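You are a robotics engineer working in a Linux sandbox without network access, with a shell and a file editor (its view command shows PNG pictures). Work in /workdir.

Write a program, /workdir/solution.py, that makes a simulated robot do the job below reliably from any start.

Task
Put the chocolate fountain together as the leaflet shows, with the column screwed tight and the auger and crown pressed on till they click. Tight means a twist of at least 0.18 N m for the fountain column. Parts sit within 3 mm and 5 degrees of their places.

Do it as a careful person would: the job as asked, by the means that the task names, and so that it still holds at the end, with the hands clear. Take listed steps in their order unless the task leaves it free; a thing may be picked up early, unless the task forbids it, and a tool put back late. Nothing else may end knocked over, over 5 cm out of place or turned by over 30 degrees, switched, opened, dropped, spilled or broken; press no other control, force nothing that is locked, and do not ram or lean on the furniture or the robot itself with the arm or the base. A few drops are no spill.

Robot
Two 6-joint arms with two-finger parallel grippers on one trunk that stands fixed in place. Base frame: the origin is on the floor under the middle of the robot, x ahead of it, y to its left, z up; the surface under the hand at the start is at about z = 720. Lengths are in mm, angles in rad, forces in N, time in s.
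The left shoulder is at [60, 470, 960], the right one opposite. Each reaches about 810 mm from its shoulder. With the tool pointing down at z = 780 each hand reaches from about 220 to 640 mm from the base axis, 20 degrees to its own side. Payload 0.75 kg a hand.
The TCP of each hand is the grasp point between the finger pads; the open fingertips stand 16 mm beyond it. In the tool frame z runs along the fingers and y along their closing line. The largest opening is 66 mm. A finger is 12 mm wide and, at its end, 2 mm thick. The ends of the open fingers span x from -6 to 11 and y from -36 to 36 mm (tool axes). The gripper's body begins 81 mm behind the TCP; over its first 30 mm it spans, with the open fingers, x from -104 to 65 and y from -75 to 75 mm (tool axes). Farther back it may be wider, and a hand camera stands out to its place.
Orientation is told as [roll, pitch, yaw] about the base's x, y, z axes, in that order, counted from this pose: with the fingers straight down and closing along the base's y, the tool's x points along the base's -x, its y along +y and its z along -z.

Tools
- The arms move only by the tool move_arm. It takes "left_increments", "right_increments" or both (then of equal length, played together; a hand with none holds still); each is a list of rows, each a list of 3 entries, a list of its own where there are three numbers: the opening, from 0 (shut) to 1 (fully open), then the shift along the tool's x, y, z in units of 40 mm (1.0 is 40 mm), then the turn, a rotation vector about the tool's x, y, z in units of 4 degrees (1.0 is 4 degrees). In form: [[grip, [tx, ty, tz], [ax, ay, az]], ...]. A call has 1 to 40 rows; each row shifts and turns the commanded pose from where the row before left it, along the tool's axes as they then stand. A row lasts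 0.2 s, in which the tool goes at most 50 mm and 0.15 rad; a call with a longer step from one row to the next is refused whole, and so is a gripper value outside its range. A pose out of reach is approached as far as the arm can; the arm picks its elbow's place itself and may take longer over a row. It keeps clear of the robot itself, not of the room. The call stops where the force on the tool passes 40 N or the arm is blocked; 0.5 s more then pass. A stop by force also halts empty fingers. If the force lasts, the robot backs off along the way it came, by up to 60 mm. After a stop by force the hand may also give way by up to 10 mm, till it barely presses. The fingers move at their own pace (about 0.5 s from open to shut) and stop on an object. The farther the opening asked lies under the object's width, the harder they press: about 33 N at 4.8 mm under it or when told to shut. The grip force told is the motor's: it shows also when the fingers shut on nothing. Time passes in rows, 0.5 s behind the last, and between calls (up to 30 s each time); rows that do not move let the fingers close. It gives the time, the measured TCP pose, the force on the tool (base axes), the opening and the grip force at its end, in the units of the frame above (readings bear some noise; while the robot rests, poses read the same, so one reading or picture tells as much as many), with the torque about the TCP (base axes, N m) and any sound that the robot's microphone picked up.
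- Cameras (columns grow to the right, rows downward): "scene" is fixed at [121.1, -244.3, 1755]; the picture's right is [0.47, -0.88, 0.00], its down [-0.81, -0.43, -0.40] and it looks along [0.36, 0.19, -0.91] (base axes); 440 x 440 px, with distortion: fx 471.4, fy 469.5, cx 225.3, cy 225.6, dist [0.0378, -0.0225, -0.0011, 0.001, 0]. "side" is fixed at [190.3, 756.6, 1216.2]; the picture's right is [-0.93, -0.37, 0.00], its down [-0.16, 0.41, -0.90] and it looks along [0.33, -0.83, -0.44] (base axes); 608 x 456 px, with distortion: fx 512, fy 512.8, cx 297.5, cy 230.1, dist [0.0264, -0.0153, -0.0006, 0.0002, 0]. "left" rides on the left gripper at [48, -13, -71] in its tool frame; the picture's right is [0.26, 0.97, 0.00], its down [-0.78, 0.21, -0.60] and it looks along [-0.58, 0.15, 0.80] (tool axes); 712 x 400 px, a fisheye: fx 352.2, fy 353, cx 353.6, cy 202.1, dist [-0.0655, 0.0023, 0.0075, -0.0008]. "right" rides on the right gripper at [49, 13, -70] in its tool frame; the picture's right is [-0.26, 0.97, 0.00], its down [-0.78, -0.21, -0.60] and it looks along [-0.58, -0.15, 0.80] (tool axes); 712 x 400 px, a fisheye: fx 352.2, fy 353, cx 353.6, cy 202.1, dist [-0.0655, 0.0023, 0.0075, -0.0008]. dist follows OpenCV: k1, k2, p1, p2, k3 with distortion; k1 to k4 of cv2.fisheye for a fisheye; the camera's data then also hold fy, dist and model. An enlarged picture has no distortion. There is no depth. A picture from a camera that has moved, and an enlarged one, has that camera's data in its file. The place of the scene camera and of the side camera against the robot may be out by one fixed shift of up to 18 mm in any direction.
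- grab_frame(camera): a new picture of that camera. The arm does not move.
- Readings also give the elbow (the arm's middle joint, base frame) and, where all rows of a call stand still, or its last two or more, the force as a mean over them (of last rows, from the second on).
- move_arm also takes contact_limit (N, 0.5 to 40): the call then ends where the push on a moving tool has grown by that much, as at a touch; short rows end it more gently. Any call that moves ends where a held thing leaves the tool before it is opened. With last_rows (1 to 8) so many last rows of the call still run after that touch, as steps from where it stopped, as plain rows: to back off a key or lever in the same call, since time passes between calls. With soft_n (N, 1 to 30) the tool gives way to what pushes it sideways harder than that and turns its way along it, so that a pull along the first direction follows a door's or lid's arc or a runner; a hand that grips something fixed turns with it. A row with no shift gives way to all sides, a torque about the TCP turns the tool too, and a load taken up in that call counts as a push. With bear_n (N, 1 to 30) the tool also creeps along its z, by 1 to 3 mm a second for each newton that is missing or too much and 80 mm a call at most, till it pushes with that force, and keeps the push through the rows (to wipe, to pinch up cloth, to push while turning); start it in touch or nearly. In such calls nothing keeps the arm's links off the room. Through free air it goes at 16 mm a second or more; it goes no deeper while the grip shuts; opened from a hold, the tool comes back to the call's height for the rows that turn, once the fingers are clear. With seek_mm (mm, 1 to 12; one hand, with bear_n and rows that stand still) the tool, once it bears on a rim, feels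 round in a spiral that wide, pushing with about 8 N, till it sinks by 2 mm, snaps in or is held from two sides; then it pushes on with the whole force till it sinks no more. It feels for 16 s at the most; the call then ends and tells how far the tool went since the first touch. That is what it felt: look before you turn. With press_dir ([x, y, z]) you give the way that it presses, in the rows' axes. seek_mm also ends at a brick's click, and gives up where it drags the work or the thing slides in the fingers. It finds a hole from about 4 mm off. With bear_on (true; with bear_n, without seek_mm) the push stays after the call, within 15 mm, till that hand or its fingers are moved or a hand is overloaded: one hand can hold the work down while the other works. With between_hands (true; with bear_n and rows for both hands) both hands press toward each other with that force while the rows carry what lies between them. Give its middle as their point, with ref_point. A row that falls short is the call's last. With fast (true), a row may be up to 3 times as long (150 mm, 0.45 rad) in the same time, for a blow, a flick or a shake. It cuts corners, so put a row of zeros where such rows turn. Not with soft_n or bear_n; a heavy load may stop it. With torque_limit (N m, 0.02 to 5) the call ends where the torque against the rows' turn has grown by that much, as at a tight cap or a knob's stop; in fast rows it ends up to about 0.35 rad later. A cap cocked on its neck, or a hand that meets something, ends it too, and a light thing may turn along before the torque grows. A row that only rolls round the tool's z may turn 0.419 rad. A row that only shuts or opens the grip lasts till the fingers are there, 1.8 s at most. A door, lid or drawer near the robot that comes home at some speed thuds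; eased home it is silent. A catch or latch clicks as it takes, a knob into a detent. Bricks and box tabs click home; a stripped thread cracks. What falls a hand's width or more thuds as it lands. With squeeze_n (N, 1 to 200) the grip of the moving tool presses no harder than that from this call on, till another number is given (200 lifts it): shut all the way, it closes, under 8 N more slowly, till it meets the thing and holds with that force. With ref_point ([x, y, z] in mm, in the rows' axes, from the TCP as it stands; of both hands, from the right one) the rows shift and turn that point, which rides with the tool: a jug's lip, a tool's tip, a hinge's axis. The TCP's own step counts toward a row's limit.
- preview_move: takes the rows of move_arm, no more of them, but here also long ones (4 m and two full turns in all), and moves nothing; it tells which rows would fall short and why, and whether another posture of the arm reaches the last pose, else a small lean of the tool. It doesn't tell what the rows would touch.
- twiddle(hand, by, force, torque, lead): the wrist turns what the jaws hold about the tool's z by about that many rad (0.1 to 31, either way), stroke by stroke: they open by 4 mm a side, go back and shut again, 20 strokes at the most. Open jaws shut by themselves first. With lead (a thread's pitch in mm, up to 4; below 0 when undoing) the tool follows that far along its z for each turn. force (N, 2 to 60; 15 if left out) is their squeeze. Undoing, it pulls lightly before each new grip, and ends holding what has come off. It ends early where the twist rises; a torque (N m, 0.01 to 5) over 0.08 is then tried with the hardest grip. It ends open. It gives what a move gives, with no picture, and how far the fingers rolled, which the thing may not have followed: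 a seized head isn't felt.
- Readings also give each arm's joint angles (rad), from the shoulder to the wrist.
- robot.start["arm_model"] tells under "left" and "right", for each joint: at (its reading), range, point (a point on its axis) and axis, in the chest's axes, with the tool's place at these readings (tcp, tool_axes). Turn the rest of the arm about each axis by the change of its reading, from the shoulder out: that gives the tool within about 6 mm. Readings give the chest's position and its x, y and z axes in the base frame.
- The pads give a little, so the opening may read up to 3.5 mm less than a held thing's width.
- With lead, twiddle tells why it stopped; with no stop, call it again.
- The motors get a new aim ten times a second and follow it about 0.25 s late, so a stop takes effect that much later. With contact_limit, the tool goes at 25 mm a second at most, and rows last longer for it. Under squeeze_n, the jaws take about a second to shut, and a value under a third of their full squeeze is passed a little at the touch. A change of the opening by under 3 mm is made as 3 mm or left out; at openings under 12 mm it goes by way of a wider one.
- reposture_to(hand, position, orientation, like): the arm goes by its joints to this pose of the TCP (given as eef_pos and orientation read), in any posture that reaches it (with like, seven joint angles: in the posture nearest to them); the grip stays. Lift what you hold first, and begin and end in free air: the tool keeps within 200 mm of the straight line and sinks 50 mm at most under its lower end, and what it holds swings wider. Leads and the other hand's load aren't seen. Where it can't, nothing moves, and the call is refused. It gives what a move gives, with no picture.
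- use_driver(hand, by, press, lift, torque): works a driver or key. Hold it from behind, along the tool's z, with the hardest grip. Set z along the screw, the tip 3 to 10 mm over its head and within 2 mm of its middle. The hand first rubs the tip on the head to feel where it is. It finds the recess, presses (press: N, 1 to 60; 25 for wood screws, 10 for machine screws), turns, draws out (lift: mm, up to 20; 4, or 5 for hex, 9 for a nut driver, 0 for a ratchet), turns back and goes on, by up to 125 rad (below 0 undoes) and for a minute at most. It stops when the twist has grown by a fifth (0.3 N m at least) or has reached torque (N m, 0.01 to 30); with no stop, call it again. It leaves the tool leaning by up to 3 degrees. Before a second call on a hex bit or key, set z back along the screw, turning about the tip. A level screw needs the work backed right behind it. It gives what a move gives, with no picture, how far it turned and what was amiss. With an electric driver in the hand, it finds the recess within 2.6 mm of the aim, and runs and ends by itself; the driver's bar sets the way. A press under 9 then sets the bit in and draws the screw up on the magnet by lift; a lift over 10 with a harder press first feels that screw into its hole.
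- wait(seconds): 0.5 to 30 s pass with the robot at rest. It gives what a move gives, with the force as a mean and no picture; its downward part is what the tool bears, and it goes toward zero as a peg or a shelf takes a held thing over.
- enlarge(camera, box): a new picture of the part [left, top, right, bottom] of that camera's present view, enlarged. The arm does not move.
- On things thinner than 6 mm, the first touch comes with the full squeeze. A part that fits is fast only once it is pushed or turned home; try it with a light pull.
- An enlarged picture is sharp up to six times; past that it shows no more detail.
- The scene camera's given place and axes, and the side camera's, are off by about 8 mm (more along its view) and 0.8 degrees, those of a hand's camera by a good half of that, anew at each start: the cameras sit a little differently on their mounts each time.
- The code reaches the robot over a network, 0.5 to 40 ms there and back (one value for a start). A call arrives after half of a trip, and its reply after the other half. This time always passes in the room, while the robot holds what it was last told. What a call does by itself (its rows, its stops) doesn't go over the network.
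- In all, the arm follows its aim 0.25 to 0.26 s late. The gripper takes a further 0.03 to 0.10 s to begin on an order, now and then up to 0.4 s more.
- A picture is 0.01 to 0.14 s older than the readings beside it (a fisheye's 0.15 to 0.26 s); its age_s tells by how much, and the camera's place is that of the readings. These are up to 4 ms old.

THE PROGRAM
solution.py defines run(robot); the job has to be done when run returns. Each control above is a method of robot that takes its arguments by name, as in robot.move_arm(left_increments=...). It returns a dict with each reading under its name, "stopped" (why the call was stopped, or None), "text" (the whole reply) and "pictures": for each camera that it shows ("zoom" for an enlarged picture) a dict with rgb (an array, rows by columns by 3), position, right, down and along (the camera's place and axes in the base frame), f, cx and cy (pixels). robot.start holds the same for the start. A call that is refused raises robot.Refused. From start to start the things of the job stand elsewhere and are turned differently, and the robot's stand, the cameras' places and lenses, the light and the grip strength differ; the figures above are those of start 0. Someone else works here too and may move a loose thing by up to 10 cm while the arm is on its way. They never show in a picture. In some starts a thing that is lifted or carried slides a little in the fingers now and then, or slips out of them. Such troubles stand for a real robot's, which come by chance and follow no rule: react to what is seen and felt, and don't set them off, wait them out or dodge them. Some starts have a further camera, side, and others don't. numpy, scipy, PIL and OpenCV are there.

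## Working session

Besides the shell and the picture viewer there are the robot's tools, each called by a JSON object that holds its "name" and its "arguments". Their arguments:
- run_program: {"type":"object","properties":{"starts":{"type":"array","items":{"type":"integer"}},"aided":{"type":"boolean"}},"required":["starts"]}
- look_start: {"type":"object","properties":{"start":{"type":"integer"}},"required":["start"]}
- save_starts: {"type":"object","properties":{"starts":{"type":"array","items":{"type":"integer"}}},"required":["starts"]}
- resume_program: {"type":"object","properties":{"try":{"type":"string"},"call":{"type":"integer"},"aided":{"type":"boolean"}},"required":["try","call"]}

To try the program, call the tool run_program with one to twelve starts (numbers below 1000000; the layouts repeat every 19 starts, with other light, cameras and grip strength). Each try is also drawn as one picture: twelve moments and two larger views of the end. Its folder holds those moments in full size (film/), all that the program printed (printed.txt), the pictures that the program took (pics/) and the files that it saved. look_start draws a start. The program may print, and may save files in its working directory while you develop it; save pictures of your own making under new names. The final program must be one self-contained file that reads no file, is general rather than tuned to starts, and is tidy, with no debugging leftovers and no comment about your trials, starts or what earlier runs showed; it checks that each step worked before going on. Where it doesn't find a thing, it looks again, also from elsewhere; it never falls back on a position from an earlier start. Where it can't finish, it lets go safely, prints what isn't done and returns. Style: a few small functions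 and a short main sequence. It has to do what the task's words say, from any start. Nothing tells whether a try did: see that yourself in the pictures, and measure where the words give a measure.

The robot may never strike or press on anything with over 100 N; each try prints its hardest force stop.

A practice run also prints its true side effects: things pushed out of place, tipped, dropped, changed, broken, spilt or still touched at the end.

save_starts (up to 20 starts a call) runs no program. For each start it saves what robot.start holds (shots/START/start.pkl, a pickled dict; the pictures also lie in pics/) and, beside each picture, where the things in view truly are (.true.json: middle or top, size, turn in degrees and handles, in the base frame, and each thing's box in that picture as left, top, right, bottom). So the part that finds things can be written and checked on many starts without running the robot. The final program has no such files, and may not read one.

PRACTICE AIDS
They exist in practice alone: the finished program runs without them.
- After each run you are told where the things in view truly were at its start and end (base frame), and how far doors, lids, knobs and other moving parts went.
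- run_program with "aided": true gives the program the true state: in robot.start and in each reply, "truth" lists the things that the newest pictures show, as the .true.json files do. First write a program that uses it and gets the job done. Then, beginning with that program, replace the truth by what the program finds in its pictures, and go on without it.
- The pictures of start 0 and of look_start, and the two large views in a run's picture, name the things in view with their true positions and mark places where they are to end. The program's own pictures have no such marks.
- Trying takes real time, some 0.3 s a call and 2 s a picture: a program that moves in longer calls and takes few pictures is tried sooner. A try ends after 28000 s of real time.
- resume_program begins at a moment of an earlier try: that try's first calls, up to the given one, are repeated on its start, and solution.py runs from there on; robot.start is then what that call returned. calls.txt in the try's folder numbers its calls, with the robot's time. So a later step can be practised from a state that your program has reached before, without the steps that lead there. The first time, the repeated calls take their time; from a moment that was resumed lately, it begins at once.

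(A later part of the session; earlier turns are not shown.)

{"name": "run_program", "arguments": {"starts": [19,27,20], "aided": true}}

```text
start 19: the program ran to its end; ended at 296 s after 202 calls; force stops 0; side effects: none; picture: runs/021_start19/film.png
truly, at the start (base frame, mm): fountain base middle [584.0, -121.0, 765.0], turned -145.0 degrees; fountain basin middle [406.0, -358.0, 738.0], turned -167.0 degrees; large fountain tier middle [365.0, -18.0, 735.0], turned 71.0 degrees; middle fountain tier middle [527.0, 70.0, 735.0], turned 89.0 degrees; small fountain tier middle [547.0, 238.0, 735.0], turned -99.0 degrees; fountain auger middle [569.0, -385.0, 790.0], turned 109.0 degrees; fountain column middle [381.0, -203.0, 742.0], turned -178.0 degrees; fountain crown middle [388.0, 295.0, 732.0], turned -71.0 degrees; drying peg middle [569.0, -385.0, 733.0], turned 109.0 degrees
truly, at the end (base frame, mm): fountain base middle [584.0, -121.0, 765.0], turned -145.0 degrees; fountain basin middle [585.0, -120.0, 798.0], turned 169.0 degrees; large fountain tier middle [365.0, -18.0, 735.0], turned 71.0 degrees; middle fountain tier middle [527.0, 70.0, 735.0], turned 89.0 degrees; small fountain tier middle [547.0, 238.0, 735.0], turned -99.0 degrees; fountain auger middle [569.0, -385.0, 790.0], turned 109.0 degrees; fountain column middle [381.0, -206.0, 742.0], turned -131.0 degrees; fountain crown middle [388.0, 295.0, 732.0], turned -71.0 degrees; tub lid middle [410.0, 726.0, 774.0], turned 124.0 degrees; food tub middle [410.0, 726.0, 746.0], turned 124.0 degrees
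put_on: the auger is not where it was
put_on: the auger is not where it was
put_on: the auger is not where it was
put_on: the auger is not where it was
put_on: the auger is not where it was
put_on: the auger is not where it was
put_on: the auger is not where it was
Not done: auger, column, screwing the column tight, large tier, middle tier, small tier, crown

start 27: the program ran to its end; ended at 873 s after 702 calls; force stops 0; side effects: none; picture: runs/021_start27/film.png
truly, at the start (base frame, mm): fountain base middle [384.0, -165.0, 765.0], turned 0.0 degrees; fountain basin middle [373.0, -386.0, 738.0], turned 145.0 degrees; large fountain tier middle [456.0, 58.0, 735.0], turned -180.0 degrees; middle fountain tier middle [585.0, -47.0, 735.0], turned -15.0 degrees; small fountain tier middle [638.0, 123.0, 735.0], turned -53.0 degrees; fountain auger middle [616.0, -439.0, 790.0], turned 91.0 degrees; fountain column middle [619.0, -196.0, 742.0], turned -168.0 degrees; fountain crown middle [450.0, 190.0, 732.0], turned 40.0 degrees; drying peg middle [616.0, -439.0, 733.0], turned 91.0 degrees
truly, at the end (base frame, mm): fountain base middle [383.0, -165.0, 765.0], turned -1.0 degrees; fountain basin middle [383.0, -165.0, 798.0], turned 162.0 degrees; large fountain tier middle [383.0, -165.0, 833.0], turned 149.0 degrees; middle fountain tier middle [383.0, -165.0, 861.0], turned 9.0 degrees; small fountain tier middle [383.0, -165.0, 887.0], turned -49.0 degrees; fountain auger middle [383.0, -165.0, 852.0], turned 132.0 degrees; fountain column middle [383.0, -165.0, 850.0], turned 107.0 degrees; fountain crown middle [383.0, -165.0, 919.0], turned -82.0 degrees; tub lid middle [451.0, 723.0, 774.0], turned 122.0 degrees
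The fountain is assembled.

start 20: the program ran to its end; ended at 976 s after 798 calls; force stops 0; side effects: none; picture: runs/021_start20/film.png
truly, at the start (base frame, mm): fountain base middle [301.0, -310.0, 765.0], turned -104.0 degrees; fountain basin middle [321.0, -519.0, 738.0], turned -176.0 degrees; large fountain tier middle [447.0, -18.0, 735.0], turned 76.0 degrees; middle fountain tier middle [493.0, -223.0, 735.0], turned -102.0 degrees; small fountain tier middle [571.0, 109.0, 735.0], turned -119.0 degrees; fountain auger middle [574.0, -553.0, 790.0], turned 96.0 degrees; fountain column middle [498.0, -376.0, 742.0], turned 15.0 degrees; fountain crown middle [328.0, -129.0, 732.0], turned -45.0 degrees; wide stock bag middle [480.0, 352.0, 760.0], turned 75.0 degrees
truly, at the end (base frame, mm): fountain base middle [301.0, -308.0, 765.0], turned -105.0 degrees; fountain basin middle [302.0, -307.0, 798.0], turned -157.0 degrees; large fountain tier middle [301.0, -308.0, 833.0], turned 75.0 degrees; middle fountain tier middle [302.0, -308.0, 861.0], turned -121.0 degrees; small fountain tier middle [301.0, -307.0, 887.0], turned -154.0 degrees; fountain auger middle [301.0, -308.0, 852.0], turned 138.0 degrees; fountain column middle [301.0, -308.0, 850.0], turned -67.0 degrees; fountain crown middle [301.0, -308.0, 919.0], turned -58.0 degrees
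The fountain is assembled.
```

```bash
cd /workdir; ls; ls runs | tail; ls runs/021; wc -l src/*.py
```

```text
__pycache__
cal.py
cal2.py
data
dev.py
ed.py
fing.py
fo.py
geo.py
lg
mk
mkd
off.py
pics
rs
runs
sag.py
sh.py
shots
sk
solution.py
src
start0
t_aug.py
t_col.py
t_ctl.py
t_g2.py
t_guess.py
t_mask.py
t_plan.py
t_spot.py
t_why.py
tmp
018_start19
018_start20
018_start21
019_start19
019_start20
019_start27
020_start19
021_start19
021_start20
021_start27
     1 src/blob.py
    54 src/dbg.py
    46 src/dbg2.py
    31 src/e1.py
    34 src/e10.py
    37 src/e2.py
    15 src/e3.py
    25 src/e4.py
    16 src/e5.py
    12 src/e6.py
    57 src/e7.py
    49 src/e8.py
    28 src/e9.py
    66 src/kin0.py
   224 src/p1_geometry.py
   193 src/p2_vision.py
   245 src/p3_arm.py
   294 src/p4_bench.py
   139 src/p5_plan.py
   177 src/p6_handle.py
   129 src/p7_main.py
  1872 totalls: cannot access 'runs/021': No such file or directory
```

```bash
cd /workdir; cat src/p1_geometry.py src/p2_vision.py
```

```text
"""Assemble the chocolate fountain: basin, auger, column, three tiers and crown, in that order.

The parts are found by fitting their outlines to the scene camera's pictures. Each arm is then
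calibrated against them with its hand camera, which also guides every grasp and every fit.
Lengths are in mm, angles in rad, and poses are 4 x 4 matrices (or stacks of them).
"""
from collections import namedtuple
from copy import copy

import cv2
import numpy as np
from numpy.linalg import inv, norm
from scipy.linalg import block_diag
from scipy.spatial import cKDTree
from scipy.spatial.transform import Rotation

TABLE = 720.0
DEG = np.pi / 180


class Mishap(Exception):
    """A step did not go as planned; it may be tried again after a fresh look."""


# ---------------------------------------------------------------- geometry

def twist(x):
    """The pose made of the shift x[:3] and the rotation vector x[3:]."""
    x = np.asarray(x, float)
    pose = np.zeros(x.shape[:-1] + (4, 4))
    turns = Rotation.from_rotvec(x[..., 3:].reshape(-1, 3)).as_matrix()
    pose[..., :3, :3] = turns.reshape(x.shape[:-1] + (3, 3))
    pose[..., :3, 3] = x[..., :3]
    pose[..., 3, 3] = 1
    return pose


def untwist(pose):
    return np.r_[pose[:3, 3], Rotation.from_matrix(pose[:3, :3]).as_rotvec()]


def vector(*parts):
    return np.stack(np.broadcast_arrays(*parts), -1).astype(float)


def shift(x=0, y=0, z=0):
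    return twist(vector(x, y, z, 0, 0, 0))


def turn(x=0, y=0, z=0):
    return twist(vector(0, 0, 0, x, y, z))


def apply(pose, points):
    return points @ np.swapaxes(pose[..., :3, :3], -1, -2) + pose[..., None, :3, 3]


def nudged(pose, x, pivot):
    """The pose moved by the twist x about a pivot."""
    return shift(*pivot) @ twist(x) @ (inv(shift(*pivot)) @ pose)


def lean(pose):
    """The angle between a pose's z axis and the vertical."""
    return np.arccos(np.clip(pose[..., 2, 2], -1, 1))


def unit(v):
    return v / (norm(v, axis=-1, keepdims=True) + 1e-12)


def around(count):
    return np.arange(count) * 2 * np.pi / count


def circle(radius, height, angles):
    return vector(radius * np.cos(angles), radius * np.sin(angles), height)


def segment(a, b, count):
    """Points and tangents along a straight edge."""
    a, b = np.asarray(a, float), np.asarray(b, float)
    return a + np.linspace(.1, .9, count)[:, None] * (b - a), np.tile(unit(b - a), (count, 1))


def joined(edges):
    return tuple(np.vstack(part) for part in zip(*edges))


# ---------------------------------------------------------------- shapes

class Shape:
    """A turned part. Its section is a list of (radius, height, marks): 'o' marks a corner that
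    shows as a circle; '|', 'p' and 'd' the start of a face whose contour shows, that is pale, or dark."""

    def __init__(self, section):
        self.section = section
        self.corners = np.array([corner[:2] for corner in section], float)
        self.radius, self.height = self.corners.max(0)
        middles = (self.corners + np.roll(self.corners, -1, 0)) / 2
        self.skin = [(tone, circle(*middle, around(12))) for middle, corner in zip(middles, section)
                     for tone in ('pale', 'dark') if tone[0] in corner[2]]

    def middle(self, pose):
        return pose[..., :3, 3] + pose[..., :3, 2] * self.height / 2

    def hides(self, points, eye):
        """Which points this part hides from the eye (both in its own frame)."""
        radius, height = self.corners.T
        rise = np.roll(height, -1) - height
        rise[rise == 0] = .02
        slope = (np.roll(radius, -1) - radius) / rise
        ray, length = unit(eye - points), norm(eye - points, axis=1, keepdims=True)
        start, growth = radius + slope * (points[:, 2:] - height), slope * ray[:, 2:]
        a = (ray[:, :2] ** 2).sum(1, keepdims=True) - growth ** 2
        b = (points[:, :2] * ray[:, :2]).sum(1, keepdims=True) - start * growth
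        c = (points[:, :2] ** 2).sum(1, keepdims=True) - start ** 2
        with np.errstate(all='ignore'):
            hit = (-b + np.multiply.outer([1, -1], np.sqrt(b * b - a * c))) / a
            share = (points[:, 2:] + hit * ray[:, 2:] - height) / rise
        return ((hit > .7) & (hit < length) & (share >= 0) & (share <= 1)).any((0, 2))

    def outline(self, eye):
        """Points and tangents of the edges that show from the eye."""
        edges = []
        for (r, z, marks), (r2, z2) in zip(self.section, np.roll(self.corners, -1, 0)):
            if 'o' in marks:
                angles = around(int(np.clip(2.5 * r, 10, 200)))
                edges.append((circle(r, z, angles), circle(1, 0, angles + np.pi / 2)))
            if '|' in marks:
                graze = (r + (r2 - r) / (z2 - z) * (eye[2] - z)) / (norm(eye[:2]) + 1e-9)
                for side in (1, -1) if abs(graze) < 1 else ():
                    angle = np.arctan2(eye[1], eye[0]) + side * np.arccos(graze)
                    edges.append(segment(circle(r, z, angle), circle(r2, z2, angle),
                                         2 + int(abs(z2 - z) / 2)))
        points, tangents = joined(edges)
        seen = ~self.hides(points, eye)
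        return points[seen], tangents[seen]


class Auger(Shape):
    """A rod that shows its socket and the edges of its spiral."""
    PITCH, FLIGHT, SOCKET, SPIRAL_END = 12.5, 2.0, 18.5, 103.0

    def outline(self, eye):
        points, tangents = super().outline(eye)
        low = points[:, 2] < self.SOCKET
        edges = [(points[low], tangents[low])]
        heights = np.arange(self.SOCKET + 2, self.SPIRAL_END, .7)
        angles = 2 * np.pi * heights / self.PITCH
        near = (np.cos(angles - np.arctan2(eye[1], eye[0])) > -.1) | (heights > self.SPIRAL_END - self.PITCH)
        along = unit(circle(self.radius, self.PITCH / 2 / np.pi, angles[near] + np.pi / 2))
        for face in (0, self.FLIGHT):
            edges.append((circle(self.radius, heights[near] + face, angles[near]), along))
        return joined(edges)


class Peg(Shape):
    """The drying peg's square block; its tone is that of the auger which stands on it."""
    HALF, TOP = 30.0, 14.0

    def __init__(self):
        super().__init__([(0, 0, ''), (40, 0, ''), (40, 13, ''), (4, 13, ''), (4, 27, ''), (0, 27, '')])
        self.skin = [('pale', circle(3, height, around(12))) for height in (35, 70, 110)]

    def outline(self, eye):
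        corners = circle(self.HALF * 2 ** .5, self.TOP, around(4) + np.pi / 4)
        return joined(segment(a, b, 25) for a, b in zip(corners, np.roll(corners, 1, 0)))


class Fingers:
    """The two fingers as the hand camera sees them, in the tool frame."""

    def __init__(self, opening):
        self.half = opening / 2 - .15

    def corners(self, side, back):
        """A finger's far inner and near outer corner, so far back from its tip."""
        return ([-1.87 - .356 * back, side * (self.half + .099 * back), 16 - back],
                [7.87 + .199 * back, side * (self.half + 2.15 + .443 * back), 16 - back])

    def outline(self, eye):
        edges = []
        for side in (1, -1):
            tip, root = self.corners(side, 0), self.corners(side, 30)
            edges += [segment(tip[0], [7.87, side * self.half, 16], 14),
                      segment(tip[0], root[0], 25), segment(tip[1], root[1], 25)]
        return joined(edges)

    def hulls(self):
        """The corners of each finger's blade and knuckle."""
        for side in (1, -1):
            knuckle = [[32, side * (self.half + wide), z] for wide in (4, 22) for z in (-47, -60)]
            yield np.array([*self.corners(side, 0), *self.corners(side, 95)])
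            yield np.array([*self.corners(side, 42), *self.corners(side, 95), *knuckle])


def tier(rim, bore):
    return Shape([(rim - 2, 0, ''), (rim, 0, ''), (rim, 2, 'o|p'), (bore + 4, 18, 'o|'),
                  (bore + 4, 31, 'o'), (bore, 31, 'o'), (bore + .2, 13.8, 'o')])


SHAPES = {
    'base': Shape([
        (0, 0, ''), (74, 0, ''), (73.4, 8, '|'), (67.2, 53, 'd'), (63, 57.5, ''), (60, 57.5, ''),
        (60, 60, 'op'), (13.8, 60, 'o|'), (13.8, 74, ''), (12.4, 76, 'o'), (3.9, 76, '|'),
        (3.9, 87, ''), (2, 90, 'o'), (0, 90, '')]),
    'basin': Shape([
        (14.6, 0, 'o'), (67, 0, 'o|'), (84, 35.8, 'o'), (81, 35.8, 'p'), (65, 3.6, 'p'), (14.6, 3.6, 'o')]),
    'peg': Peg(),
    'auger': Auger([
        (4.3, 0, ''), (10.4, 0, 'o|'), (10.5, 104, 'o'), (4, 104, 'p'), (2, 112, ''), (0, 112, 'p'),
        (0, 60, 'p'), (0, 15, 'p'), (4.3, 15, '')]),
    'column': Shape([
        (18, 0, 'o'), (23.8, .5, 'o|'), (24, 47.8, 'o'), (21, 48, '|'), (21, 75.9, 'o'), (18, 76, '|'),
        (18, 102, 'o'), (15, 102, '|'), (14.9, 132, 'o'), (11.8, 132, 'od'), (12, 90, 'd'), (12, 50, 'd'),
        (14, 5, '')]),
    'large tier': tier(61, 21.5),
    'middle tier': tier(49, 18.5),
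    'small tier': tier(38, 15.5),
    'crown': Shape([
        (15.5, 0, ''), (18.6, 0, 'o|'), (18.6, 10, '|d'), (25.4, 16, 'o|'), (25.4, 24.1, 'o'),
        (22.7, 24.1, 'od'), (12.1, 9.4, 'o'), (12.1, 8, ''), (15.5, 8, '')]),
}
# ---------------------------------------------------------------- pictures

def camera_pose(data):
    pose = shift(*data['position'])
    axes = np.column_stack([data['right'], data['down'], data['along']])
    pose[:3, :3] = Rotation.from_matrix(axes).as_matrix()
    return pose


def sample(image, pixels):
    """The image's values at a 2-D array of pixel places; zero outside it."""
    return cv2.remap(image, np.float32(pixels), None, cv2.INTER_LINEAR)


class Picture:
    """An enlarged, undistorted picture of some points, taken by the named camera from its pose."""

    def __init__(self, robot, name, camera, points):
        self.camera, self.view = camera, inv(camera)
        box = self.box(robot.start['pictures'][name], apply(self.view, points))
        self.load(robot.enlarge(camera=name, box=box)['pictures']['zoom'])

    @staticmethod
    def box(lens, points):
        flat = points[:, :2] / np.maximum(points[:, 2:], 1)
        flat = np.clip([flat.min(0), flat.max(0)], -1.25, 1.25)
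        if lens['model'] == 'fisheye':
            angle = np.arctan(norm(abs(flat).max(0)))
            flat *= angle * np.polyval([*lens['dist'][::-1], 1], angle ** 2) / np.tan(angle)
        size = np.array(lens['rgb'].shape[1::-1])
        low, high = flat * lens['f'] + [lens['cx'], lens['cy']]
        low = np.clip(low, 0, size - 40)
        return [int(v) for v in (*low, *np.clip(high, low + 40, size))]

    def load(self, data):
        self.rgb, self.focal, self.centre = data['rgb'], data['f'], np.array([data['cx'], data['cy']])
        self.lab = cv2.GaussianBlur(cv2.cvtColor(np.float32(self.rgb / 255), cv2.COLOR_RGB2Lab), (0, 0), 1)
        self.open = np.ones(self.rgb.shape[:2], np.float32)
        gx, gy = cv2.Sobel(self.lab, -1, 1, 0) / 8, cv2.Sobel(self.lab, -1, 0, 1) / 8
        xx, xy, yy = (gx * gx).sum(2), (gx * gy).sum(2), (gy * gy).sum(2)
        self.faint = max(.5, 2.2 * np.sqrt(np.percentile(xx + yy, 40)))
        self.grain = np.dstack([xx - yy, 2 * xy]) / np.float32(xx + yy + 4 * self.faint ** 2)[..., None]
        r, g, b = np.moveaxis(cv2.GaussianBlur(np.float32(self.rgb), (0, 0), .7), 2, 0)
        table = (g > .68 * r) & (b < .75 * g) & (r > 100)
        self.light = np.median(np.r_[g[table], [170] * 999])
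        self.tones = {'pale': np.float32((b > .6 * r) & (g > .78 * r) & (g > .55 * self.light)),
                      'dark': np.float32((g < .75 * self.light) & (r > g) & (r > b)), 'table': np.float32(table)}

    def project(self, points):
        return points[..., :2] / np.maximum(points[..., 2:], 1) * self.focal + self.centre

    def cover(self, points):
        """Leave out what lies behind the convex body with these corners."""
        hull = cv2.convexHull(np.int32(self.project(points)))
        cv2.fillConvexPoly(self.open, hull, 0)
        cv2.polylines(self.open, [hull], True, 0, 9)

    def likeness(self, shape, poses):
        """For each pose, the share of a part's skin at which the picture has the right tone."""
        return np.mean([sample(self.tones[tone], self.project(apply(poses, points)))
                        for tone, points in shape.skin], axis=(0, 2))

    def edges(self, pose, points, tangents):
        """Where outline points fall in the picture, and their normals there."""
        pixels = self.project(apply(pose, points))
        ahead = self.project(apply(pose, points + .1 * tangents)) - pixels
        return pixels, unit(ahead)[..., ::-1] * [1, -1]

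    def smoothed(self, blur):
        return cv2.GaussianBlur(self.grain * self.open[..., None], (0, 0), blur)

    def agreement(self, grain, poses, points, tangents):
        """For each pose and point, how well the picture's edges run along the outline."""
        pixels, normals = self.edges(poses, points, tangents)
        nx, ny = np.moveaxis(normals, -1, 0)
        return (sample(grain, pixels) * vector(nx * nx - ny * ny, 2 * nx * ny)).sum(-1)

    def scores(self, shape, poses):
        """How well a part matches at each of some poses that lie close together: by its tone,
        by its outline, and by another tone on both sides of it."""
        scores = self.likeness(shape, poses)
        scores[scores < .5] = 0
        poses = poses[scores > 0]
        if len(poses):
            eye = inv(poses[len(poses) // 2])[:3, 3]
            points, tangents = shape.outline(eye)
            stride, angle = 1 + len(points) // 90, np.arctan2(eye[1], eye[0])
            beside = np.vstack([circle(shape.radius + 7, np.linspace(0, shape.height, 4), angle + side)
                                for side in (-np.pi / 2, np.pi / 2)])
            same = sample(self.tones[shape.skin[-1][0]], self.project(apply(poses, beside))).mean(1)
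            scores[scores > 0] *= (1 - .6 * same) * self.agreement(
                self.grain, poses, points[::stride], tangents[::stride]).mean(1)
        return scores

    def nearest_edges(self, pixels, normals, reach):
        """How far along each normal the likeliest edge lies, and whether there is one."""
        steps = np.arange(-2 * reach - .75, 2 * reach + .8, .125)
        rays = pixels[:, None] + steps[:, None] * normals[:, None]
        aside = normals[:, None, ::-1] * [2, -2]
        values = sum(sample(self.lab, rays + k * aside) for k in (-1, 0, 1)) / 3
        slope, steps = norm(values[:, 12:] - values[:, :-12], axis=2) / 1.5, steps[7:-7]
        peaks = slope[:, 1:-1] * ((slope[:, 1:-1] >= slope[:, 2:]) & (slope[:, 1:-1] > slope[:, :-2])
                                  & (slope[:, 1:-1] > self.faint))
        worth = np.sqrt(peaks) * np.exp(-(steps / reach) ** 2 / 2)
        return steps[worth.argmax(1)], worth.max(1) > 0


def outlines(things, others=()):
    """The outline of each (shape, pose in the camera's frame), less what the rest hide."""
    result = []
    for shape, pose in things:
        points, tangents = shape.outline(inv(pose)[:3, 3])
        seen = np.ones(len(points), bool)
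        for other, place in (*things, *others):
            if other is not shape:
                seen &= ~other.hides(apply(inv(place) @ pose, points), inv(place)[:3, 3])
        result.append((points[seen], tangents[seen]))
    return result


def search(picture, scene, count, others):
    """Rough fits, best first: a cloud of guesses is bred toward those that match the edges."""
    random = np.random.default_rng(0)
    guesses = random.normal(size=(3000, count)) * random.uniform(.2, 1.4, (3000, 1))
    best = np.zeros((1, count))
    for blur in (7, 5, 3.5, 2.5, 1.7, 1.2):
        grain, score = picture.smoothed(blur), 0
        edges = outlines(scene(best[0]), others)
        stride = 1 + sum(len(points) for points, _ in edges) // 250
        for (_, poses), (points, tangents) in zip(scene(guesses), edges):
            if len(points):
                score += picture.agreement(grain, poses, points[::stride], tangents[::stride]).sum(1)
        best = guesses[np.argsort((guesses ** 2).sum(1) / blur / 2 - score)[:30]]
        pairs = best[random.integers(30, size=(3, 800))]
        guesses = np.vstack([best, pairs[0] + (pairs[1] - pairs[2]) * random.uniform(0, .7, (800, 1))
                             + random.normal(size=(800, count)) * .01 * blur])
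    return best


def refine(picture, scene, x, others):
    """Gauss-Newton on the distances from the outlines to the picture's edges, which are
    counted in pixels or, where those are finer, in quarter millimetres."""
    prior = np.eye(len(x))
    for reach in (4, 3, 2, 2, 1.3, 1.3, 1):
        slopes, gaps, shown = [np.zeros((0, len(x)))], [np.zeros(0)], 0
        for (_, poses), edge in zip(scene(x + np.vstack([0 * x, 1e-3 * prior])), outlines(scene(x), others)):
            if len(edge[0]):
                pixels, normals = picture.edges(poses, *edge)
                grain = np.clip(.25 * picture.focal / apply(poses[0], edge[0])[:, 2:], 1, 4)
                gap, found = picture.nearest_edges(pixels[0], normals[0] * grain, reach)
                visible = sample(picture.open, pixels[:1])[0] > .99
                slopes.append(((pixels[1:] - pixels[0]) * normals[0] / grain).sum(2).T[found & visible] / 1e-3)
                gaps.append(gap[found & visible])
                shown += visible.sum()
        slopes, gaps, step = np.vstack(slopes), np.concatenate(gaps), 0 * x
        for _ in range(5):
            weighted = slopes.T / (1 + ((gaps - slopes @ step) / (.5 * reach)) ** 2) / 2 ** 2
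            spread = inv(weighted @ slopes + prior)
            step = spread @ (weighted @ gaps - x)
        x = x + step
    return x, spread, (abs(gaps - slopes @ step) < 1).sum() / max(shown, 50)


def fit(picture, scene, mean, covariance, others=()):
    """Fit the numbers x for which scene(x), a list of (shape, pose in the camera's frame), matches
    the picture. Gives x, its covariance and the share of the visible outline that was matched."""
    root = np.linalg.cholesky(covariance)

    def whitened(x):
        return scene(mean + x @ root.T)

    starts = [0 * mean, *search(picture, whitened, len(mean), others)[[0, 12]]]
    x, spread, match = max((refine(picture, whitened, x, others) for x in starts),
                           key=lambda result: result[2] - .004 * result[0] @ result[0])
    return mean + root @ x, root @ spread @ root.T, match


def fit_parts(picture, parts, pivot, doubts, others=()):
    """How a rigid group of (shape, pose) has to move to match the picture, and how well it then
    does. The doubts are twists about the pivot by which it may well be out, one a row."""
    def scene(x):
        return [(shape, picture.view @ nudged(pose, x[..., :6], pivot)
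                 @ turn(z=x[..., 6] * isinstance(shape, Auger))) for shape, pose in parts]

    x, _, match = fit(picture, scene, np.zeros(7), block_diag(doubts.T @ doubts, 2.5 ** 2),
                      [(shape, picture.view @ pose) for shape, pose in others])
    return nudged(np.eye(4), x[:6], pivot), match


def cage(shape, pose, margin):
    """Points that enclose a part with a margin."""
    return apply(pose, np.vstack([circle(shape.radius + margin, z, around(12))
                                  for z in (-margin / 2, shape.height + margin / 2)]))
```

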